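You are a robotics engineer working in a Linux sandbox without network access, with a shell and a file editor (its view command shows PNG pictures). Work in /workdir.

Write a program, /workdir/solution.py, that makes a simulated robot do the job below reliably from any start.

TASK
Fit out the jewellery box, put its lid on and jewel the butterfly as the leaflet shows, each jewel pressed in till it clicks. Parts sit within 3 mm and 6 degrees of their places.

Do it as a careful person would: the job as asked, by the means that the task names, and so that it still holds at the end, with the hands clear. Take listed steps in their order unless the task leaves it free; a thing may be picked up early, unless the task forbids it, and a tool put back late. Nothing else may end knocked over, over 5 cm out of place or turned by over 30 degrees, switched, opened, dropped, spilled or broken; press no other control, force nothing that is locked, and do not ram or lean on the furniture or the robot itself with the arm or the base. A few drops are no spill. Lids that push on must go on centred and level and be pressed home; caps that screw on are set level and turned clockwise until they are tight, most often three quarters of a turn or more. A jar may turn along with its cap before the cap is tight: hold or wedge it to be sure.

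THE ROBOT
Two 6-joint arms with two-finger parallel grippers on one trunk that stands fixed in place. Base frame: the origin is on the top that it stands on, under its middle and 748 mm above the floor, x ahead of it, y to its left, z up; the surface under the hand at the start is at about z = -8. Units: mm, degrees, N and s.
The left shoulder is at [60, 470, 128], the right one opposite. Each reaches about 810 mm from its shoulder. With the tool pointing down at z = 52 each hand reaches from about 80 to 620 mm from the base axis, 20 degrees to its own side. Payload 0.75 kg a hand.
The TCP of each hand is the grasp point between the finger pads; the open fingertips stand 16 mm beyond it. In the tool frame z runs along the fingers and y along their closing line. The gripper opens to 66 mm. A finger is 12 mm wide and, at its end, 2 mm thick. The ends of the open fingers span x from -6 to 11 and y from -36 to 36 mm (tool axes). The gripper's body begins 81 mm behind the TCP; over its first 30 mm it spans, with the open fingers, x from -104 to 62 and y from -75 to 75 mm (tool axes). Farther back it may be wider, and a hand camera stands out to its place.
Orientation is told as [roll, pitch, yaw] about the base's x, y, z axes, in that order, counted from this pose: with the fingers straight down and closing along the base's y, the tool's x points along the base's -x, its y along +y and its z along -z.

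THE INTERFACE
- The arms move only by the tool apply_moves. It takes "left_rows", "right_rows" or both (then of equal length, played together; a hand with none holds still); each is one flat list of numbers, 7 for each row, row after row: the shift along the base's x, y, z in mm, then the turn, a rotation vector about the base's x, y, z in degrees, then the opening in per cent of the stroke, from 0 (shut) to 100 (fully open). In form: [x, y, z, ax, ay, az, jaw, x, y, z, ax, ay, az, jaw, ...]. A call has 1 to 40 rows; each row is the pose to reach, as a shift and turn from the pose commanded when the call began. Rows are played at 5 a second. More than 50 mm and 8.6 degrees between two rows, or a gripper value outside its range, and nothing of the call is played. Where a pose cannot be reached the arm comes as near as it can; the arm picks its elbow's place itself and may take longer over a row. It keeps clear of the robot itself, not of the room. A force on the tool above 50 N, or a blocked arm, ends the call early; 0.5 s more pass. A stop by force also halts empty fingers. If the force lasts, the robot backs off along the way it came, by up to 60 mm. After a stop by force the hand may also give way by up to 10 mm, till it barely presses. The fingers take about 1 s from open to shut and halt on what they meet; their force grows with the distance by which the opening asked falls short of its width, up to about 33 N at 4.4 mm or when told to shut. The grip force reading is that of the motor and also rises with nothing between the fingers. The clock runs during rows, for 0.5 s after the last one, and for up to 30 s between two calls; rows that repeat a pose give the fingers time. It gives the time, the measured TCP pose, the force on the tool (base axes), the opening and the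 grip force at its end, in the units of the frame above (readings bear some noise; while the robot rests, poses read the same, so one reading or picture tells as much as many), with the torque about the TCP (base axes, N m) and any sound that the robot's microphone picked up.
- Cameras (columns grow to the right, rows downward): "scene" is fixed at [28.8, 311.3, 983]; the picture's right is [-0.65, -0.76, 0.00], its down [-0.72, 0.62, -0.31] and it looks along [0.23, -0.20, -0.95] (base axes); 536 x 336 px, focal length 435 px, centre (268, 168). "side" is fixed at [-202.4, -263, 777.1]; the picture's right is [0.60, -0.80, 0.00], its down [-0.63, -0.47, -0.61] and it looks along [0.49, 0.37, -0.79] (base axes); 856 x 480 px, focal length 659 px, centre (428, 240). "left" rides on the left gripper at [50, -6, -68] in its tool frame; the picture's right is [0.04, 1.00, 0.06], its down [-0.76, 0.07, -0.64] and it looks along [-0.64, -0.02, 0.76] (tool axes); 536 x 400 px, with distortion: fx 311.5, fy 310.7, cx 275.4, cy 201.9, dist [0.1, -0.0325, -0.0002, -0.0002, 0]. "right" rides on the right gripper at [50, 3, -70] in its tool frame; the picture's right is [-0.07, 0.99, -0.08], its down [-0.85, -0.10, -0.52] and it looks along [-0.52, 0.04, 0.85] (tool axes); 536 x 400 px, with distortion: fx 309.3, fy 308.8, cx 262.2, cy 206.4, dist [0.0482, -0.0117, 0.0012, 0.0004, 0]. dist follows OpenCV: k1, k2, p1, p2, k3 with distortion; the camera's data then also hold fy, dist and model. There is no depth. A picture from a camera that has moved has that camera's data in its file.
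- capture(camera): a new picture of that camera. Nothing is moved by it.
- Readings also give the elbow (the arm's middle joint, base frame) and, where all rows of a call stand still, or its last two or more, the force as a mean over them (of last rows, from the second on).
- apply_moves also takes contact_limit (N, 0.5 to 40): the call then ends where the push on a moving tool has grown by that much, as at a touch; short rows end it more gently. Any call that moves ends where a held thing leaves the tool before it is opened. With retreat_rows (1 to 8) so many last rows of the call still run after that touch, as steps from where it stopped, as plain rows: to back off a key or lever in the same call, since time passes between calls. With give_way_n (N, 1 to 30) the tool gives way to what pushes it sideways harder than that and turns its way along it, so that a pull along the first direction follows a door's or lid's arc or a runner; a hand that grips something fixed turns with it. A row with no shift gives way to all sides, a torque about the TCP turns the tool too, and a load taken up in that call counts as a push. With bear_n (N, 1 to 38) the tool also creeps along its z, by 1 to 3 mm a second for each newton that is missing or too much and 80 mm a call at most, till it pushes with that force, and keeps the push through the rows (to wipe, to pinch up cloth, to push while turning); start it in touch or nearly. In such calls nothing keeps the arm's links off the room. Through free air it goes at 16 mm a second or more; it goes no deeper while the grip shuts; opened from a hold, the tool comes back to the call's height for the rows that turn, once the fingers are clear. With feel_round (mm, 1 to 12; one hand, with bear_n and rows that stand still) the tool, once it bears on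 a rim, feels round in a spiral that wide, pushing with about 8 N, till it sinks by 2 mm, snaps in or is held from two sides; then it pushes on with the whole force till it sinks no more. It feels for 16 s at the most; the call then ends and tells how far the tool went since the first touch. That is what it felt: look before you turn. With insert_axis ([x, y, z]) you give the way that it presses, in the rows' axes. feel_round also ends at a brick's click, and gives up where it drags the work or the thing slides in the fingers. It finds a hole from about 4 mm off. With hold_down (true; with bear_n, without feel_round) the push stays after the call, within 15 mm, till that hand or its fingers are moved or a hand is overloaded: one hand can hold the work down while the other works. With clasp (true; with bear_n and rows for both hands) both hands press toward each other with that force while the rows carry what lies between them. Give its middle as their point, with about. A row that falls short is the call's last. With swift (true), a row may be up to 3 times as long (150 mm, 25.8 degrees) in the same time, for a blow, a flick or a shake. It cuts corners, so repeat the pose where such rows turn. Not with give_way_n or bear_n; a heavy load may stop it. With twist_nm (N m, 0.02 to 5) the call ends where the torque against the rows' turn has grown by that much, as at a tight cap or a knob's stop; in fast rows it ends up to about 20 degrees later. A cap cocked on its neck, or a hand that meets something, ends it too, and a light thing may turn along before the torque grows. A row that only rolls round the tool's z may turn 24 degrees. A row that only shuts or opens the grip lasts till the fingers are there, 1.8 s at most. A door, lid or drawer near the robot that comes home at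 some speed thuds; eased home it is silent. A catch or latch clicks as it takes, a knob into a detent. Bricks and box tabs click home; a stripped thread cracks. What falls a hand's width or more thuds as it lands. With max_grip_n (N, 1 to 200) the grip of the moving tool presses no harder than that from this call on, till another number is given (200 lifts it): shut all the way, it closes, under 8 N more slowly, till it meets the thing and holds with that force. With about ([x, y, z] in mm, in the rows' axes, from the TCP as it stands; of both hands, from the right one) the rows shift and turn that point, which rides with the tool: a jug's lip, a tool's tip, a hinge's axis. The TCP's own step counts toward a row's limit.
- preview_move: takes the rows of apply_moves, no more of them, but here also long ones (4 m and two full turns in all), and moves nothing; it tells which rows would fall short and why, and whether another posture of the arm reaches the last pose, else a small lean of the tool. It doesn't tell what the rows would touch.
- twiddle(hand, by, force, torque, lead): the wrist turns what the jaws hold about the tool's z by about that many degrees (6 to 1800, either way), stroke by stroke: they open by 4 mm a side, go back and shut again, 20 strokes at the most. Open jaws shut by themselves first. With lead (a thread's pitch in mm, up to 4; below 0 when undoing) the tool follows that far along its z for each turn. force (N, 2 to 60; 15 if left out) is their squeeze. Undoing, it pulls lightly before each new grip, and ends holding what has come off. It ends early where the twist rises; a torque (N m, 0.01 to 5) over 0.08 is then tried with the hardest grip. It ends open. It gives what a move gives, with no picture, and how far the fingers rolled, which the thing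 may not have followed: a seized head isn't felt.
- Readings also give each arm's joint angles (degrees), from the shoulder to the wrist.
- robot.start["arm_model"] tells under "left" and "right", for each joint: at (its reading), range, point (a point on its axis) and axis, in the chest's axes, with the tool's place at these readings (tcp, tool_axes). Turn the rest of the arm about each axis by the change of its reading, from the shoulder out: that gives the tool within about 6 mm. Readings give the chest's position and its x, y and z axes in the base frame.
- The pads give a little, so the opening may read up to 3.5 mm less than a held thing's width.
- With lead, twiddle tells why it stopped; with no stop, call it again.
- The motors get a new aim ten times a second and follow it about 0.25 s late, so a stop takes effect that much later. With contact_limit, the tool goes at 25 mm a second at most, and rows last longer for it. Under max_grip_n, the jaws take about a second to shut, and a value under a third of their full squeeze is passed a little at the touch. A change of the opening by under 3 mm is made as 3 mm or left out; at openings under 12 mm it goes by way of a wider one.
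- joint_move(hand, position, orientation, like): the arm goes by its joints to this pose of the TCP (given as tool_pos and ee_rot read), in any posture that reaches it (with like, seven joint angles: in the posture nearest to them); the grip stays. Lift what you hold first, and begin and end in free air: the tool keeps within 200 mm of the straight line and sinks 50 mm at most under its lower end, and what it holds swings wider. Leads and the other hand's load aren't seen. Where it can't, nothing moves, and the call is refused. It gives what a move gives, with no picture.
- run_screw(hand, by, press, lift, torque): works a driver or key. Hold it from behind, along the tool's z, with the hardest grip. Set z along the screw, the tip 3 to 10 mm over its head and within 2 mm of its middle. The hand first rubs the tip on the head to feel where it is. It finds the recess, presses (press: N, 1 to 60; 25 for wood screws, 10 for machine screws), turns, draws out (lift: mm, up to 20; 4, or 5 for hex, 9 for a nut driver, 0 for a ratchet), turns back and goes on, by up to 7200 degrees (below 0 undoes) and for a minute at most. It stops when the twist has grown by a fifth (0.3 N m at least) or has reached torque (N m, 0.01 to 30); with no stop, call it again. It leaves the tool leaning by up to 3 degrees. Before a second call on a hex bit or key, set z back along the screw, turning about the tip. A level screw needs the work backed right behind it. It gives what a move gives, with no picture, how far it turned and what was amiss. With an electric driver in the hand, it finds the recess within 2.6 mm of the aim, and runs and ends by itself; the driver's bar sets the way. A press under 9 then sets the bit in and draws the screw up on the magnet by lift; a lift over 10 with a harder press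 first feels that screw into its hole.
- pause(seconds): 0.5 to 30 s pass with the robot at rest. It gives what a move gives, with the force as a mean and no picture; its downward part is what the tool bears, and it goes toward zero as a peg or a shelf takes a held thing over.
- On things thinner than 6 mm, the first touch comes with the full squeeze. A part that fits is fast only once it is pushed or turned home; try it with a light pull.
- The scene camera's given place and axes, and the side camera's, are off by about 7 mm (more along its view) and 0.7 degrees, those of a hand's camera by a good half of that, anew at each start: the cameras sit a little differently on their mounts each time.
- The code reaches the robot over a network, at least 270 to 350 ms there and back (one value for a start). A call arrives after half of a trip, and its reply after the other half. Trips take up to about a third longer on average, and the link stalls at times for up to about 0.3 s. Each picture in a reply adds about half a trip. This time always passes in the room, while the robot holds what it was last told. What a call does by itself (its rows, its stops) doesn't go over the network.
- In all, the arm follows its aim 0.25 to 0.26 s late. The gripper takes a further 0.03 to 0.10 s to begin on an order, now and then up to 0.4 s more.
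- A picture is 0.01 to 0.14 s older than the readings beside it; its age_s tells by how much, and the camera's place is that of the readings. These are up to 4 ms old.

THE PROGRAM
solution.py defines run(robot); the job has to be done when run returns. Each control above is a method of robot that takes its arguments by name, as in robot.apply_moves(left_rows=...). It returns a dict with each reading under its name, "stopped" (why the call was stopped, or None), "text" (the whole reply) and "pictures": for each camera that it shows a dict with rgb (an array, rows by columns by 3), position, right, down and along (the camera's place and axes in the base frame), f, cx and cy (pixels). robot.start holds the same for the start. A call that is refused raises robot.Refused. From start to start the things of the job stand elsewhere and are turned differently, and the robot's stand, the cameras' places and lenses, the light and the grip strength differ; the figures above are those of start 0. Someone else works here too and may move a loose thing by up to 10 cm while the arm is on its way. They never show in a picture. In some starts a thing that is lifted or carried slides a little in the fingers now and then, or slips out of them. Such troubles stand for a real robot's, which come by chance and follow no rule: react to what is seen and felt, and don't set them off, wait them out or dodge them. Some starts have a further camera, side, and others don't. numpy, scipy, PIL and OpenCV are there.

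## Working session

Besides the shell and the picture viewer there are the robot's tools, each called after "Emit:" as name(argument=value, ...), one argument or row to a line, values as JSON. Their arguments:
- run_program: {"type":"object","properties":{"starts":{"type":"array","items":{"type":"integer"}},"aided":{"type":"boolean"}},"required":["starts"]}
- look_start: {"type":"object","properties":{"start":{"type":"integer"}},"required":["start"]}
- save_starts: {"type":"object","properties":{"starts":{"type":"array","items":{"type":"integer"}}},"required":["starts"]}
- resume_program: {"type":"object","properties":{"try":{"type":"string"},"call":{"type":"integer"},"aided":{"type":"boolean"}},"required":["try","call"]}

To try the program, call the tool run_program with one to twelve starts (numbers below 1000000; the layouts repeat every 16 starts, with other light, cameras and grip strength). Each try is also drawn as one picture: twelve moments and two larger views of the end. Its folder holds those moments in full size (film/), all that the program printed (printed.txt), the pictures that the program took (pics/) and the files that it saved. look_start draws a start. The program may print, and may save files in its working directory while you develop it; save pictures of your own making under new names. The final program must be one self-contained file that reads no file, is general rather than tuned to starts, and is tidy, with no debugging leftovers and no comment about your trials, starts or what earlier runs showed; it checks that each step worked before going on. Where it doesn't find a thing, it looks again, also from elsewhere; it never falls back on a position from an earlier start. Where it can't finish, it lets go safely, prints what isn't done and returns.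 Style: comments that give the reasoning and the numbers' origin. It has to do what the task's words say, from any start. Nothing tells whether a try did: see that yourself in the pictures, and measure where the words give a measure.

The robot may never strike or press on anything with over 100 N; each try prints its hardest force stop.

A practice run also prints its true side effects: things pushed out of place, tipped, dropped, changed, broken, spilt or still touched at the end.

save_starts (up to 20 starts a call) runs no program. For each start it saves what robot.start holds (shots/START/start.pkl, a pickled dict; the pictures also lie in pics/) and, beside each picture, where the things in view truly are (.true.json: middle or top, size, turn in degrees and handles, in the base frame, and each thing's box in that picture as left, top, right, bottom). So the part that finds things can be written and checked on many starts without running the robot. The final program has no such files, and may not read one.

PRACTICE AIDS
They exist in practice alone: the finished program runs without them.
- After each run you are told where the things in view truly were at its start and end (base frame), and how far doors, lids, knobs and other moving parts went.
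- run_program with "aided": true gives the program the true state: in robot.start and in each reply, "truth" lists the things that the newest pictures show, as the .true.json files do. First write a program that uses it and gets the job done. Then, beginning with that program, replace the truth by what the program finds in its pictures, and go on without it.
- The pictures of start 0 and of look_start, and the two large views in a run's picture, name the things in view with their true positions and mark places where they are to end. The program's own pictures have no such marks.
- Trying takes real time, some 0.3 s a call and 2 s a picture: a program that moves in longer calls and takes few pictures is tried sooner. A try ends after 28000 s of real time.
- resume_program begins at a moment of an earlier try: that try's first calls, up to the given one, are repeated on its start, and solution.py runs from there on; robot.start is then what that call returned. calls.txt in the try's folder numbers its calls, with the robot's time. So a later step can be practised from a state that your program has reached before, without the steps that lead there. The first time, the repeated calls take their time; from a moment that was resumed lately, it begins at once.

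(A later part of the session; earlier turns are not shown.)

```bash
cd /workdir && cat src/45_things* 
```

```text
# ---------------------------------------------------------------------------------------------
# The things on the bench: how each is recognised, gripped and seated.
# ---------------------------------------------------------------------------------------------

COARSE, FINE = (16, 10, 6, 3, 2, 2), (8, 5, 3, 2, 2)       # reaches of a fit, in pixels
JEWELS = {"small pink jewel": (SMALL, PINK), "small teal jewel": (SMALL, TEAL), "small blue jewel": (SMALL, BLUE),
          "large teal jewel": (LARGE, TEAL), "large purple jewel": (LARGE, PURPLE)}


def best_fit(fits, least_share):
    """The fit that explains the most edges, with a fine for those that it misses; None if all are poor."""
    return max((fit for fit in fits if fit.share > least_share and fit.found > 20),
               key=lambda fit: fit.found * (1 - 0.4 / fit.share), default=None)


class Thing:
    """A thing with edges for the camera, and blocks (lowest corner, highest corner) to keep clear of."""

    rounding = 0.0

    def __init__(self, name, blocks):
        self.name, self.blocks = name, np.array(blocks, float)
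        self.hull = np.vstack([grid(*block.T) for block in self.blocks])
        self.pose, self.lost = None, True
        self.guests = []         # the parts that are seated in it

    def bare(self, edges, eye):
        """Those of its edges that its guests do not hide."""
        return unhidden(edges, eye, [bounds(apply(part.seat, part.hull), 1) for part in self.guests])

    def distances(self, points):
        """How far each point is from each block; below zero it is inside."""
        local = apply(inverse(self.pose), points).reshape(-1, 1, 3)
        out = np.maximum(self.blocks[:, 0] - local, local - self.blocks[:, 1])
        aside = norm(out[..., :2].clip(0)) + out[..., :2].max(2).clip(None, 0) - self.rounding
        out = np.stack([aside, out[..., 2]], -1)
        return norm(out.clip(0)) + out.max(2).clip(None, 0)

    def track(self, views, doubt):
        """Correct its place by about so many mm, and its yaw by half as many degrees. False if it is not there."""
        spread = np.array([1, 1, 0.3, 0.01, 0.01, 0.5]) * doubt
        fit = best_fit([fit_pose(views, self.edges, self.pose, spread, COARSE if doubt > 2 else FINE,
                                 axes=pose(R=self.pose[:3, :3].T))], 0.6)
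        if fit:
            self.pose = fit.pose
        return bool(fit)


class Box(Thing):
    def __init__(self):
        super().__init__("box", BOX_BLOCKS)

    def edges(self, eye):
        return self.bare(box_edges(eye), eye)

    def clasp_votes(self, view):
        """Above zero if the picture shows the bright clasp on the -y wall or bare wood on the other."""
        votes = 0.0
        for side in (1, -1):
            wall = grid((-6, 0, 6, -36, -30, -24, 24, 30, 36), (-side * (BOX_Y + 1),), (31, 35, 39))
            pixels = view.project(apply(self.pose, wall)).reshape(3, -1, 2)
            eye = apply(inverse(self.pose), view.pose[:3, 3]) - wall.mean(0)
            seen = view.shows(pixels).all(1)
            if angle_between(eye, -side * Y) < 75 and seen[0] and seen[1:].any():
                middle, *beside = sample(view.rgb, pixels[seen])[..., 1].mean(1)
                votes += side * np.clip(middle / (np.mean(beside) + 1e-6) - 1.25, -0.2, 0.2)
        return votes


class Board(Thing):
    edges = staticmethod(board_edges)

    def __init__(self):
        super().__init__("board", [((-BOARD_X, -BOARD_Y, 0), (BOARD_X, BOARD_Y, BOARD_TOP))])


class Grasp:
    """The tool's pose in a part's frame: spun about the part's z, and leant about the closing line."""

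    def __init__(self, tip, spin, lean, width, cost=0.0):
        R = rot_z(spin) @ rot_y(lean) @ FINGERS_DOWN
        self.pose, self.lean, self.width, self.cost = pose(tip - R @ TIP, R), lean, width, cost


class Part(Thing):
    """A thing that has to be brought to its seat, a pose in the frame of its host."""

    host = seat = None
    pressed = jammed = False
    way_in = []                  # stretches of poses over its seat; after each it is felt whether it went on
    symmetry = (0, 180)          # turns about its z that make no difference
    look_from = 160.0
    sight_lines = (-Z, -Z)       # the ways to look at it, in its own frame
    most_lean = 30               # of the fingers, while they seat it
    drop = 0.0                   # it is let go this far over its seat
    guided = 3.5                 # this far over that, it has found its way in
    press = 16.0                 # N to push it home with
    leeway = (2.5, 2.5, 2.5, 4, 2, 3)        # how far it may be seen off its seat, along and about its own axes

    def __init__(self, name, blocks):
        super().__init__(name, blocks)
        self.kinds = [name]

    @property
    def done(self):
        return self.host is not None and self in self.host.guests

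    @property
    def pose(self):
        """Once it is seated, it and its host move as one."""
        return self.host.pose @ self.seat if self.done else self.loose_pose

    @pose.setter
    def pose(self, T):
        if self.done:
            self.host.pose = T @ inverse(self.seat)
        self.loose_pose = T

    def alike(self, T):
        return [T @ pose(R=rot_z(yaw)) for yaw in self.symmetry]

    def off_seat(self):
        """Shift and turn from its seat."""
        return min((pose_twist(inverse(T) @ self.pose) for T in self.alike(self.host.pose @ self.seat)),
                   key=lambda off: norm(off[3:]))

    def turns_left(self, tilt):
        """How many more times it has to be turned over if it is let go at this tilt."""
        return 0 if tilt < 1 else np.inf

    def in_hand(self, view, grip):
        """A fit of how it sits in the fingers. The grip has the tool's axes and lies where the fingers press."""
        return fit_pose([view], self.edges, self.pose, self.slack, COARSE, grid((0, 3, -3), [0]), grip)

    def in_box(self, views):
        """A fit of it in its seat or lodged over that, where the box and the other parts hide much of it; or None."""
        def fitted(edges, place, spread, reaches):
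            def showing(eye):
                own = edges(eye)
                return unhidden((apply(place, own[0]), *own), apply(place, eye), blocks)[1:]

            return fit_pose(views, showing, self.host.pose @ place, spread, reaches)

        blocks = [*self.host.blocks] + [bounds(apply(part.seat, part.hull)) for part in self.host.guests]
        return (best_fit([fitted(self.seated_edges, self.seat, (2, 2, 1, 0.5, 0.3, 2), FINE)], 0.72)
                or best_fit([fitted(self.edges, self.seat @ T, (3, 2, 4, 4, 4, 2), COARSE) for T in self.lodgings()],
                            self.least_share))


class Divider(Part):
    look_from = 200.0
    sight_lines = ((0, 0.45, -1), (0, -0.45, -1))
    least_share = 0.8            # of its edges that have to be seen
    guided = 6.0
    press = 12.0
    slack = (2, 0.3, 1, 0.5, 1, 1)
    leeway = (3, 2.5, 3, 4, 2, 3)

    def __init__(self, name, half):
        super().__init__(name, [np.outer((-1, 1), (half, DIVIDER_HALF, DIVIDER_TOP))])
        self.half = half
        # It has only a millimetre of play, so it goes in aslant, well clear of the wall at its lower end. That end
        # then leans on the wall while the other end comes down, which therefore cannot miss. Farther down the
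        # walls set it level, while it circles to find its slots.
        rim = BOX_TOP - FLOOR
        entry = [(4.8, 0, rim + 8), (4.8, 0, rim + 4), (-3.6, 0, rim - 8), (-3.6, 0, rim - 11)]
        slots = helix(rim - 12, 8, 2) * (-1, 1, 1) - X
        self.way_in = [[shifted(self.slanted(0, 8), point) for point in stretch]
                       for stretch in (np.vstack([entry, slots[:16]]), slots[16:32], slots[32:])]

    def slanted(self, first, second):
        """Its pose over the seat when its two ends are so high."""
        return pose(Z * ((first + second) / 2 - DIVIDER_TOP),
                    rot_y(np.degrees(np.arcsin((first - second) / 2 / self.half)))) @ pose(Z * DIVIDER_TOP)

    def edges(self, eye):
        return divider_edges(self.half)

    seated_edges = edges

    def grasps(self):
        # An end or a notch close to the camera shows how it sits in the fingers. 10 mm deep leaves the
        # fingertips above the clips and the jewels.
        places = (0, -14, 46, -46) if self.half > 70 else (-16, -22, -30, 16, 28)
        return [Grasp((x, 0, DIVIDER_TOP - 10), 0, lean, 2 * DIVIDER_HALF, 0.25 * abs(x - places[self.half < 70]))
                for x in places for lean in range(-30, 31, 10)]

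    def lodgings(self):
        """Each end may be down, on its ribs or on the rim."""
        return [self.slanted(*ends) for ends in itertools.product((0, 14, 28, 40), repeat=2)]

    def recognise(self, views):
        starts = [(x, y, 0, 0, pitch) for x, y, pitch in np.vstack([(0, 0, 0), 7 * np.eye(3), -7 * np.eye(3)])]
        return best_fit([fit_pose(views, self.edges, self.pose, (6, 6, 3, 0.1, 6, 4), COARSE, starts)], self.least_share)


class Pad(Part):
    edges, seated_edges = staticmethod(pad_edges), staticmethod(partial(pad_edges, in_cell=True))
    least_share = 0.55
    most_lean = 20
    drop = 9.0                   # there is no room for the open fingers beside it in its cell
    # The ribs leave it less than a millimetre to either side, so it circles as it comes down between them.
    way_in = [[pose(point + Y) for point in (Z * 44, Z * 30, *helix(29, 15, 1.7), Z * 13)]]
    press = 8.0
    leeway = (2.5, 2.5, 3.5, 5, 5, 5)

    def __init__(self):
        super().__init__("ring pad", [(-PAD_HALVES, PAD_HALVES)])

    def grasps(self):
        found = []
        for spin, lean in itertools.product((0, 90), range(-180, 180, 10)):
            up = (rot_z(spin) @ rot_y(lean))[:, 2]
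            surface = 1 / np.abs(up / PAD_HALVES).max()
            found.append(Grasp(up * (surface - 13), spin, lean, 2 * PAD_HALVES[0 if spin else 1]))
        return found

    def in_hand(self, view, grip):
        def squashed(eye):
            points, directions, signs = pad_edges(eye / scale)
            return points * scale, unit(directions * scale), signs

        scale = np.where(np.abs(grip[:3, 1]) > 0.7, view.gap / 2 / PAD_HALVES, 1)
        swivels = np.outer((0, 10, -10), np.eye(6)[4])
        return fit_pose([view], squashed, self.pose, (1.5, 0.2, 1, 0.5, 4, 0.5), COARSE, swivels, grip)

    def lodgings(self):
        """It may stick on its way down, or be tipped toward any side."""
        tips = np.vstack([(0, 0, 0), ring(22, 4), ring(44, 4)])
        return [pose(Z * z, rot(tip)) for tip in tips for z in (8, 16, 24)]

    def turns_left(self, tilt):
        return tilt / 40 if tilt < 30 else 1 + abs(tilt - 90) / 40 if tilt < 115 else np.inf

    def recognise(self, views):
        places = grid(*[np.arange(-12.5, 13, 2.5)] * 2, (-11, -5, 0, 5, 11)) + self.pose[:3, 3]
        guesses = []
        for face, count in ((np.eye(3), 4), (rot_y(90), 3), (rot(X * 90), 3), (rot_y(180), 2)):
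            guesses += match(views, pad_edges, [rot_z(yaw) @ face for yaw in range(0, 360, 11)], places, 1.5)[:count]
        fits = [fit_pose(views, pad_edges, T, (4, 4, 4, 10, 10, 10), COARSE) for T in guesses]
        return best_fit(fits, self.least_share)


class Lid(Part):
    symmetry = (0,)
    look_from = 220.0
    most_lean = 20
    way_in = [[pose(Z * 10)]]    # its lip is 6 mm deep
    press = 30.0
    slack = (2, 1, 2, 2, 3, 2)               # how far it may be off in the fingers, along and about the tool's axes
    leeway = (150, 150, 2.5, 1.5, 1.2, 60)   # level and at this height, its lip can only be inside the box

    def __init__(self):
        super().__init__("lid", [((-BOX_X, -BOX_Y, -LID_FACE), (BOX_X, BOX_Y, 0)), HANDLE_BLOCK])

    def edges(self, eye):
        return self.bare(lid_edges(eye), eye)

    def grasps(self):
        return [Grasp(Z * (4 + abs(lean) / 12), spin, lean, 15) for spin in (90, 270) for lean in range(-20, 21, 10)]

    def recognise(self, views):
        return best_fit([fit_pose(views, self.edges, self.pose, (8, 8, 5, 4, 4, 4), (24,) + COARSE)], 0.75)


class Jewel(Part):
    """A jewel, or a spot that may be one. Its kinds are those that it could still turn out to be."""

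    symmetry = range(0, 360, 15)
    look_from = 140.0
    most_lean = 10
    way_in = [[pose(Z * 9.5)]]   # its peg is 6 mm long, and snaps in over the last 2 mm
    press = 36.0
    slack = (1.5, 0.3, 0.3, 0.5, 1, 0.1)
    leeway = (2.5, 2.5, 4, 6, 6, 180)

    def __init__(self, kinds, T):
        super().__init__("jewel", [((0, 0, -BEZEL), (0, 0, 2 * BEZEL))])
        self.pose, self.lost = T, False
        self.narrow_to(kinds)

    def narrow_to(self, kinds):
        self.kinds = kinds
        self.rounding, self.colour = max(JEWELS[kind] for kind in kinds)
        self.hull = np.vstack([ring(PEG_RADIUS - 0.5, 16, -PEG_END), ring(0.96 * self.rounding, 24, -BEZEL),
                               ring(self.rounding, 24, BEZEL), ring(self.rounding / 2, 8, BEZEL + self.rounding / 2)])

    def edges(self, eye):
        return jewel_edges(self.rounding, self.colour, eye)

    def grasps(self):
        # From above the tips stop short of the bezel's foot; from the side they go well past its widest part.
        return [Grasp(rot_y(lean)[:, 2] * -(1.7 + 2.3 * np.sin(np.radians(lean)) ** 2), 0, lean, 2 * self.rounding)
                for lean in range(-180, 180, 5)]

    def turns_left(self, tilt):
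        # Up to 55 degrees it falls onto peg and rim, up to 105 onto its side, and beyond that back onto its crown.
        return 0 if tilt < 1 else 1 + abs(tilt - 35) / 200 if tilt < 52 else 2 + (max(tilt - 95, 0) / 10) ** 2

    def recognise(self, views):
        places = grid(*[np.arange(-10.5, 11, 1.5)] * 2, (-6, -3, 0, 3)) + self.pose[:3, 3]
        fits = []
        for kind in self.kinds:
            radius, colour = JEWELS[kind]
            edges = partial(jewel_edges, radius, colour)
            # It stands, lies on peg and rim, leans on something, lies on its side or on its crown.
            for slant, loose in ((0, 0), (74 - 3.3 * radius, 3), (68, 5), (93, 2), (180, 0)):
                turns = [rot_z(yaw) @ rot_y(slant) for yaw in range(0, 360, 20 if loose else 360)]
                for T in match(views, edges, turns, places, 0.8)[:2]:
                    fit = fit_pose(views, edges, T, (3, 3, 2, 3 * loose + 0.01, loose + 0.01, 0.01), FINE)
                    fit.kind, fit.worth = kind, fit.share * true_colours(views, edges, fit.pose, colour)
                    fits.append(fit)
        fit = max(fits, key=lambda fit: fit.worth)
        if fit.worth < 0.5 or fit.share < 0.65:
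            return None
        # On its crown it shows only its size.
        self.narrow_to([kind for kind in self.kinds if JEWELS[kind][0] == JEWELS[fit.kind][0]]
                       if tilt(fit.pose) > 150 else [fit.kind])
        return fit


def true_colours(views, edges, T, colour):
    """For a jewel at this pose: the share of its edges that have the stone's colour, or none, just inside them."""
    right = [False]
    for view in views:
        seen = inverse(view.pose) @ T
        points, directions, signs = edges(inverse(seen)[:3, 3])
        pixels, normals = view.trace(seen, points, directions)
        pixels += normals * np.where(signs == ANY, 2.0, 1.2)[:, None] * view.focal[0] / seen[2, 3]
        tints = {hue: tint(sample(view.rgb, pixels), hue) for hue in HUES}
        most = np.max(list(tints.values()), 0)
        right += list(np.where(signs == ANY, most < 0.35, tints[colour] >= most.clip(0.22))[view.shows(pixels)])
    return np.mean(right)
```

```bash
cd /workdir && cat src/50_bench* src/60_stock*
```

```text
# ---------------------------------------------------------------------------------------------
# The bench: how the hands get about without touching anything, and how they are calibrated.
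# ---------------------------------------------------------------------------------------------

CRUISE = 105.0           # of the lowest point of hand and load over the table; the lidded box is 82 mm high
TRUNK_RADIUS = 60.0


def finger_points(gap):
    """Points on the outside of both fingers, which widen like wedges from their tips (tool frame)."""
    points = WEDGE + Y * gap / 2
    return np.vstack([points, points * MIRROR_Y])


WEDGE = np.array([(x, y, TIP[2] - back) for back in (0, 3, 6, 10, 15, 21, 28, 36, 45, 54)
                  for x in np.linspace(-3.5 - 0.36 * back, 7.5 + 0.2 * back, 4) for y in (0.1 * back, 2 + 0.44 * back)])


def hand_turn(yaw, lean=(0, 0, 0)):
    """The fingers pointing down, turned by the yaw and then leant by a rotation vector."""
    return rot(lean) @ rot_z(yaw) @ FINGERS_DOWN


class Bench:
    """The arms and the things, with the ways to look at those and to calibrate on them."""

    def __init__(self, robot):
        self.robot = robot
        self.left, self.right = self.arms = Arm(robot, "left"), Arm(robot, "right")
        self.working = None
        self.table = -5.0
        self.box, self.board, self.lid, self.pad = Box(), Board(), Lid(), Pad()
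        self.dividers = [Divider("long divider", 80.5), Divider("short divider", 55.5), Divider("short divider", 55.5)]
        self.jewels = []
        self.sightings = []

    def parts(self):
        return [*self.dividers, self.pad, self.lid, *self.jewels]

    def placed(self, but=None):
        """The things that are known to lie about."""
        return [thing for thing in (self.box, self.board, *self.parts())
                if not thing.lost and thing not in (but, self.left.load, self.right.load)]

    def gaps(self, points, but=None):
        """How near these points come to the trunk, to the leaflet and to each block of the things close by."""
        # The leaflet stands behind the kit and leans back; the wall here is a safe stand-in for it.
        behind = max([420] + [apply(thing.pose, thing.hull)[:, 0].max() + 15 for thing in self.placed()
                              if thing is but or thing not in self.jewels])
        gaps = [norm(points[:, :2]).min() - TRUNK_RADIUS, behind + (points @ (-1, 0, 0.5)).min() - 0.5 * self.table]
        for thing in self.placed(but):
            if norm(points - thing.pose[:3, 3]).min() < norm(thing.hull).max() + 60:
                gaps += list(thing.distances(points).min(0))
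        return np.array(gaps)

    def hand_gaps(self, T, opening, but=None):
        """The same for a hand, and the table. The coarse points of its body count as 8 mm nearer."""
        fingers, body = apply(T, finger_points(opening)), apply(T, HAND_POINTS)
        return np.r_[self.gaps(fingers, but), fingers[:, 2].min() - self.table + 2,
                     self.gaps(body, but) - 8, body[:, 2].min() - self.table - 8]

    def nearer_arm(self, point):
        return min(self.arms, key=lambda arm: norm(arm.shoulder - point))

    def lifted(self, arm, T):
        return shifted(T, Z * max(self.table + CRUISE - arm.lowest(T), 0))

    def park(self):
        if self.working:
            self.travel(self.working, pose((300, 1.15 * self.working.shoulder[1], 230), FINGERS_DOWN))
        self.working = None

    def travel(self, arm, T):
        """Bring a hand to a pose in free air, over the top of the things, while the other keeps out of the way."""
        if self.working is not arm:
            self.park()
        self.working = arm
        if not arm.aim_known:
            arm.glide(self.lifted(arm, arm.tool()), step=20)
            arm.rehome(arm.tool())
        start = arm.tool()
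        if norm((T - start)[:2, 3]) < 25 and np.abs(arm.joints_for(T) - arm.q).max() < 15:
            return arm.glide(T, step=20)
        arm.swing(self.lifted(arm, start), self.lifted(arm, T), T)

    def viewpoints(self, arm, point, distance, aside=0.0):
        """Poses of a hand in reach, with their joints, from which its camera sees a point above the fingers."""
        sight = apply(arm.mount, unit((aside, -0.4 if arm.load else -0.22, 1)) * distance)
        leans = np.vstack([(0, 0, 0), ring(14, 6), ring(28, 8)])
        for yaw, lean in itertools.product(range(-180, 180, 20), leans):
            R = hand_turn(yaw, lean)
            T = pose(point - R @ sight, R)
            if arm.lowest(T) > self.table + (CRUISE if arm.load else 0.3 * min(distance, 200)) and arm.margin(T) > 3:
                yield T, arm.joints_for(T)

    def hidden(self, point, T, arm):
        """Whether something stands between a point and the camera of a hand at this pose."""
        way = unit((T @ arm.mount)[:3, 3] - point)
        return self.gaps(point + np.outer(np.arange(24, 100, 3), way)).min() < 2

    def look_at(self, arm, point, distance, way=-Z, unlike=()):
        """A picture of a point, taken about along a way, with little travel, and not from where others were."""
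        def cost(option):
            eye = (option[0] @ arm.mount)[:3, 3]
            crowd = sum(max(28 - angle_between(eye - point, view.pose[:3, 3] - point), 0) for view in unlike)
            return angle_between(point - eye, way) + 0.15 * np.abs(option[1] - arm.q).max() + 2 * crowd

        if arm.opening < STROKE and not arm.load:
            arm.jaws(STROKE)
        for stretch in (1, 1.25, 1.6, 2, 2.5):
            clear = (T for T, _ in sorted(self.viewpoints(arm, point, distance * stretch), key=cost)
                     if self.hand_gaps(T, STROKE).min() > 0.11 * min(distance, 200))
            options = list(itertools.islice(clear, 25))
            if options:
                self.travel(arm, min(options, key=lambda T: self.hidden(point, T, arm)))
                return arm.look().without([arm.load] if arm.load else [])
        raise Trouble(f"the {arm.name} camera cannot get a view of {np.round(point)}")

    def circle(self, arm, point, count):
        """Pictures of a point from poses as unlike each other as can be, so that every joint's error shows."""
        options = []
        for distance, aside in itertools.product(range(220, 500, 50), (0, 0.4, -0.4)):
            if (distance < 330 and not aside) or len(options) < 60:
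                options += [(T, q) for T, q in self.viewpoints(arm, point, distance, aside)
                            if angle_between((T @ arm.mount)[:3, 3] - point, Z) < 54
                            and self.hand_gaps(T, STROKE).min() > 24]
        if not options:
            return
        joints = np.array([q for _, q in options]) * (2, 1.5, 1, 2, 2, 1)
        chosen = [norm(joints - joints.mean(0)).argmin()]
        while len(chosen) < count:
            chosen.append(norm(joints[:, None] - joints[chosen]).min(1).argmax())
        for index in sorted(chosen, key=lambda index: joints[index, 5] * -np.sign(arm.q[5])):
            self.travel(arm, options[index][0])
            yield arm.look()

    def height(self, thing):
        """How high the origin of box or lid is over the table."""
        return 0.0 if thing is self.box else LID_ON_BOX if self.lid.pressed else LID_FACE

    def spot(self, thing, views, middle, radius):
        """The box or the lid in pictures whose own pose may be centimetres and degrees off; or None."""
        middle = np.r_[middle[:2], self.table + self.height(thing)]
        guesses = scan(views, thing.edges(Z * 1000), middle, radius, range(0, 360, 4), 4, 4)
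        fits = [fit_pose(views, thing.edges, T, (15, 15, 15, 4, 4, 4), COARSE, grid([0], [0], (-10, 0, 10)))
                for _, T in guesses]
        return best_fit([fit for fit in fits if fit.found > 170 - 8 * len(thing.guests)], 0.8)

    def sight(self, thing, view, middle, radius):
        fit = self.spot(thing, [view], middle, radius)
        if fit:
            self.sightings.append((thing, view, inverse(view.pose) @ fit.pose))
            thing.pose, thing.lost = level(fit.pose), False
        return fit

    def adjust(self):
        """Fit the arms' errors and the table's height so that box and lid lie level and alike in all pictures.

        True if all but one of them agree in the end; otherwise something was moved in between.
        """
        spread = np.r_[np.tile([1, 0.5, 0.5, 3, 3, 4, 6, 6, 6, 0.5, 0.5, 0.5, 2, 2, 2, 0.4, 0.4, 0.4], 2), 8]
        pairs = np.array([(i, j) for i, j in itertools.combinations(range(len(self.sightings)), 2)
                          if self.sightings[i][0] is self.sightings[j][0]], int).reshape(-1, 2)
        heights = [self.height(thing) for thing, _, _ in self.sightings]

        def misses(values, scale):
            self.left.errors, self.right.errors, (rise,) = np.split(values * spread, (18, 36))
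            self.table = rise - 5
            T = np.array([view.arm.tool(view.q) @ view.arm.mount @ seen for _, view, seen in self.sightings])
            places = np.c_[T[:, :2, 3], heading(T[:, :, 0].T)]
            apart = places[pairs[:, 0]] - places[pairs[:, 1]]
            apart[:, 2] = 2 * wrap(apart[:, 2], 180)
            # One picture gives a place to about 0.5 mm and a tilt to about 0.006.
            off = np.r_[(T[:, 2, 3] - heights - self.table) / 0.5, T[:, :2, 2].ravel() / 0.006, apart.ravel() / 1.5]
            return np.r_[np.sign(off) * scale * np.sqrt(np.log1p((off / scale) ** 2)), values]

        values = np.zeros(37)
        for scale in (20, 6, 1.5):
            best = least_squares(misses, values, args=(scale,), max_nfev=15, ftol=1e-4)
            values = best.x
        misses(values, scale)
        for arm, slope in zip(self.arms, np.split(best.jac / spread, (18, 36), axis=1)):
            arm.certainty = slope.T @ slope
        seen_at = {}
        for thing, view, seen in self.sightings:
            view.arm.register(view)
            T = view.pose @ seen
            thing.pose = pose((*T[:2, 3], self.table + self.height(thing)), rot_z(heading(T[:3, 0])))
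            seen_at.setdefault(thing, []).append(T[:2, 3])
        return sum((norm(places - np.median(places, 0)) > 5).sum() for places in seen_at.values()) < 2

    def polish(self, arm, views, things):
        """Refine an arm's errors on the edges of things that stand level, in pictures from all round."""
        def moved(k, values):
            *shift, yaw = values[18 + 4 * k:][:4]
            return things[k].pose @ pose(shift, rot_z(yaw))

        def place(view, k, values):
            return inverse(arm.tool(view.q, arm.errors + values[:18]) @ arm.mount) @ moved(k, values)

        views = [view for view in views if view.arm is arm]
        covariance = block_diag(np.linalg.inv(arm.certainty), *[np.diag([3, 3, 0.4, 2]) ** 2] * len(things))
        fit = fit_edges([(view, thing.edges, partial(place, view, k))
                         for view in views for k, thing in enumerate(things)], covariance, FINE)
        arm.errors = arm.errors + fit.values[:18]
        for k, thing in enumerate(things):
            thing.pose = moved(k, fit.values)
        for view in views:
            arm.register(view)

    def calibrate(self):
        """Find the errors of cameras and arms, and where box and lid lie."""
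        for arm in self.arms:
            arm.rehome(shifted(arm.tool(), Z * 15))
            views = []
            for opening in (20, 42, STROKE):
                arm.jaws(opening)
                views.append(arm.look())
            arm.fit_mount(views)
        self.working = self.right
        for _ in range(4):
            self.sightings, missing = [], [self.box, self.lid]
            for point in grid((280, 200, 340), (150, 400, 0, 570, 280, -150)):
                if missing:
                    view = self.look_at(self.left, point, 380)
                    missing = [thing for thing in missing if not self.sight(thing, view, point, 220)]
            if missing:
                raise Trouble(f"the {missing[0].name} is nowhere to be seen")
            # The left hand sees the box both before and after the right one, so a move in between would show.
            for arm, thing, count in ((self.left, self.lid, 6), (self.left, self.box, 8),
                                      (self.right, self.box, 10), (self.left, self.box, 2)):
                for view in self.circle(arm, thing.pose[:3, 3] + Z * 30 * (thing is self.box), count):
                    self.sight(thing, view, thing.pose[:3, 3], 130)
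            if self.adjust():
                return
            self.left.errors = self.right.errors = np.zeros(18)
        raise Trouble("the pictures of box and lid do not agree")

# ---------------------------------------------------------------------------------------------
# Finding the things, and finding them again when they have moved.
# ---------------------------------------------------------------------------------------------

class Stock(Bench):
    """Keeps track of where everything lies."""

    def close_views(self, arm, point, distance, ways=(-Z, -Z)):
        first = self.look_at(arm, point, distance, ways[0])
        return [first, self.look_at(arm, point, distance, ways[1], unlike=[first])]

    def locate(self, thing, arm):
        """Search for box or lid round its last place, then measure it from close by."""
        middle, facing, views, thing.lost = thing.pose[:3, 3], thing.pose[:3, 0], [], True
        for shift in np.vstack([(0, 0, 0), ring(80, 4), Y * 220, Y * -220]):
            views.append(self.look_at(arm, middle + shift, 320, unlike=views[-1:]))
            fit = self.spot(thing, views[-1:], middle + shift, 170) or self.spot(thing, views, middle, 170)
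            if not fit:
                continue
            # The box looks alike both ways round, but being pushed does not turn it that far.
            yaw = heading(fit.pose[:3, 0]) + 180 * (thing is self.box and fit.pose[:3, 0] @ facing < 0)
            thing.pose, thing.lost = pose((*fit.pose[:2, 3], self.table + self.height(thing)), rot_z(yaw)), False
            thing.lost = not thing.track(self.close_views(arm, apply(thing.pose, thing.hull).mean(0), 230), 4)
            if not thing.lost:
                return
        raise Trouble(f"the {thing.name} is nowhere to be seen")

    def find_clasp(self):
        """Tell the box's front from its back, by the pictures from all round it and if need be by more."""
        views = [view for thing, view, seen in self.sightings
                 if thing is self.box and norm((view.pose @ seen - self.box.pose)[:3, 3]) < 5]
        for side in (1, -1, 1, -1, 0):
            votes = sum(self.box.clasp_votes(view) for view in views)
            if abs(votes) > 0.3 * abs(side):
                self.box.pose = self.box.pose @ pose(R=rot_z(180 * (votes < 0)))
                return
            wall = apply(self.box.pose, (0, side * BOX_Y, 35))
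            views.append(self.look_at(self.nearer_arm(wall), wall, 230, self.box.pose[:3, :3] @ (0, -side, -1),
                                      views[-2:]))
        raise Trouble("the clasp cannot be made out")

    def survey(self, wide):
        """Pictures of the parts' side of the bench, which is to the right of the box; or of all of it."""
        rows = np.arange(-500, 700, 110) if wide else self.box.pose[1, 3] + np.arange(-420, 0, 110)
        views = []
        for k, y in enumerate(rows[::-1]):
            for x in (200, 340)[::(-1) ** k]:
                point = np.array([x, y, self.table + 15])
                views.append(self.look_at(self.nearer_arm(point), point, 260))
        return views

    def find_board(self, views, middle, radius):
        hits = scan(views, board_edges(Z), middle, radius, range(0, 360, 3), 3)
        fit = best_fit([fit_pose(views, board_edges, T, (4, 4, 1, 0.1, 0.1, 3), FINE) for _, T in hits], 0.45)
        if fit:
            self.board.pose, self.board.lost = fit.pose, False

    def find_dividers(self, views, middle, radius):
        for divider in self.dividers:
            if not divider.done:
                hits = [hit for floor in (BOARD_TOP, 0) for hit in
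                        scan(views, divider.edges(Z), middle + Z * (floor + DIVIDER_TOP), radius, range(0, 180, 2), 2)]
                fit = best_fit([fit_pose(views, divider.edges, T, (4, 3, 2, 0.1, 0.5, 2), FINE)
                                for score, T in hits if score > 0.2], 0.8)
                divider.lost = not fit
                if fit:
                    divider.pose = fit.pose
                    views = [view.without([divider]) for view in views]

    def leads(self, views, middle, radius, colours, width):
        """(strength, place, colour) of what may be a part of this width on the table or on the box, the best first."""
        found = []
        known = [thing for thing in self.placed() if thing is not self.board]
        for floor, reach, hidden in ((middle, radius, known),
                                     (self.box.pose[:3, 3] + Z * (52 if self.lid.done else 20), 130, self.lid.guests)):
            cell = 1.35 + width / 48
            places = level_grid(floor + Z * (8 + width / 4), cell, int(2 * reach / cell))
            flat = [top_down(view.without(hidden), places) for view in views]
            # Many things are grey, so a grey spot counts for less.
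            found += [(strength * (0.7 if colour == ANY else 1), place, colour)
                      for colour in colours for strength, place in spots(flat, places, colour, width)
                      if (floor is middle) != (np.abs(apply(inverse(self.box.pose), place)[:2]) < (BOX_X, BOX_Y)).all()]
        # Spots at the far back are more likely drawings on the leaflet.
        return sorted((lead for lead in found if lead[0] > 0.13), key=lambda lead: (lead[1][0] > 440, -lead[0]))

    def find_pad(self, views, middle, radius):
        self.pad.lost = True
        for _, place, _ in self.leads(views, middle, radius, [PURPLE], 80)[:3]:
            self.pad.pose = pose(place)
            if self.inspect(self.pad, self.nearer_arm(place)):
                return

    def find_jewels(self, views, middle, radius, trust_colours):
        self.jewels = [jewel for jewel in self.jewels if jewel.done]
        leads = self.leads(views, middle, radius, [ANY, *HUES], 32)
        for strength, place, _ in leads:
            if len(self.jewels) < 16 and all(norm(jewel.pose[:3, 3] - place) > 15 for jewel in self.jewels):
                colours = [lead[2] for lead in leads if norm(lead[1] - place) < 15 and lead[0] > 0.7 * strength]
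                self.jewels.append(Jewel([kind for kind, (_, colour) in JEWELS.items()
                                          if colour in colours or ANY in colours or not trust_colours], pose(place)))

    def take_stock(self, wide=False):
        """Find the board and all loose parts but the lid. The first time, the arms are also calibrated there."""
        views, first_time = self.survey(wide), self.board.lost
        middle = np.array([290, 100 if wide else self.box.pose[1, 3] - 250, self.table])
        area = middle, 620 if wide else 280
        self.find_board(views, *area)
        self.find_dividers([view.without([self.box]) for view in views], *area)
        if first_time and not self.board.lost:
            for arm, count in ((self.right, 6), (self.left, 4)):
                views += self.circle(arm, self.board.pose[:3, 3], count)
                self.polish(arm, views, [thing for thing in (self.board, *self.dividers) if not thing.lost])
        if not self.pad.done:
            self.jewels = []
            self.find_pad(views, *area)
        self.find_jewels(views, *area, trust_colours=not wide)

    def inspect(self, part, arm):
        """Look closely at a part, and at its host if it is in or on that. False if the part is not there."""
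        part.lost, host, fit = True, part.host, None
        ways = np.array(part.sight_lines) @ rot_z(heading(part.pose[:3, 0])).T
        views = self.close_views(arm, part.pose[:3, 3], part.look_from, ways)
        hosted = host and part is not self.lid and norm(part.off_seat()[:3]) < 30
        if hosted:
            place = inverse(host.pose) @ part.pose
            if not host.track([view.without([part]) for view in views], 3):
                self.locate(host, arm)
                views = self.close_views(arm, (host.pose @ place)[:3, 3], part.look_from, ways)
            part.pose = host.pose @ place
            fit = part.in_box(views) if host is self.box else None
        fit = fit or part.recognise(views)
        if not fit:
            return False
        part.pose, part.lost = fit.pose, False
        if part in self.jewels and tilt(part.pose) < 5 and not hosted:
            # Two pictures leave its height in doubt, but it can only stand on table or board, or in a hole of that.
            rests = self.table + np.array([PEG_END, BOARD_TOP + BEZEL, BOARD_TOP + PEG_END]) - part.pose[2, 3]
            rise = min(rests, key=abs)
            if abs(rise) < 4:
                part.pose = shifted(part.pose, Z * 0.7 * rise)
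        return True

    def fetch(self, kind, host, seat):
        """A loose part of this kind, freshly seen; the one that was on its way to this seat comes first."""
        fitter = self.nearer_arm((host.pose @ seat)[:3, 3])
        for search in range(3):
            if search and kind in self.lid.kinds:
                self.locate(self.lid, self.nearer_arm(self.lid.pose[:3, 3]))
            elif search:
                self.take_stock(wide=search > 1)
            for part in sorted(self.parts(), key=lambda part: (part.seat is not seat, len(part.kinds) > 2)):
                if kind in part.kinds and not part.done and not part.lost:
                    part.host, part.seat, place = host, seat, part.pose[:3, 3]
                    arm = fitter if norm((fitter.shoulder - place)[:2]) < 600 else self.nearer_arm(place)
                    if self.inspect(part, arm) and kind in part.kinds:
                        return part
        raise Trouble(f"the {kind} is nowhere to be seen")
```

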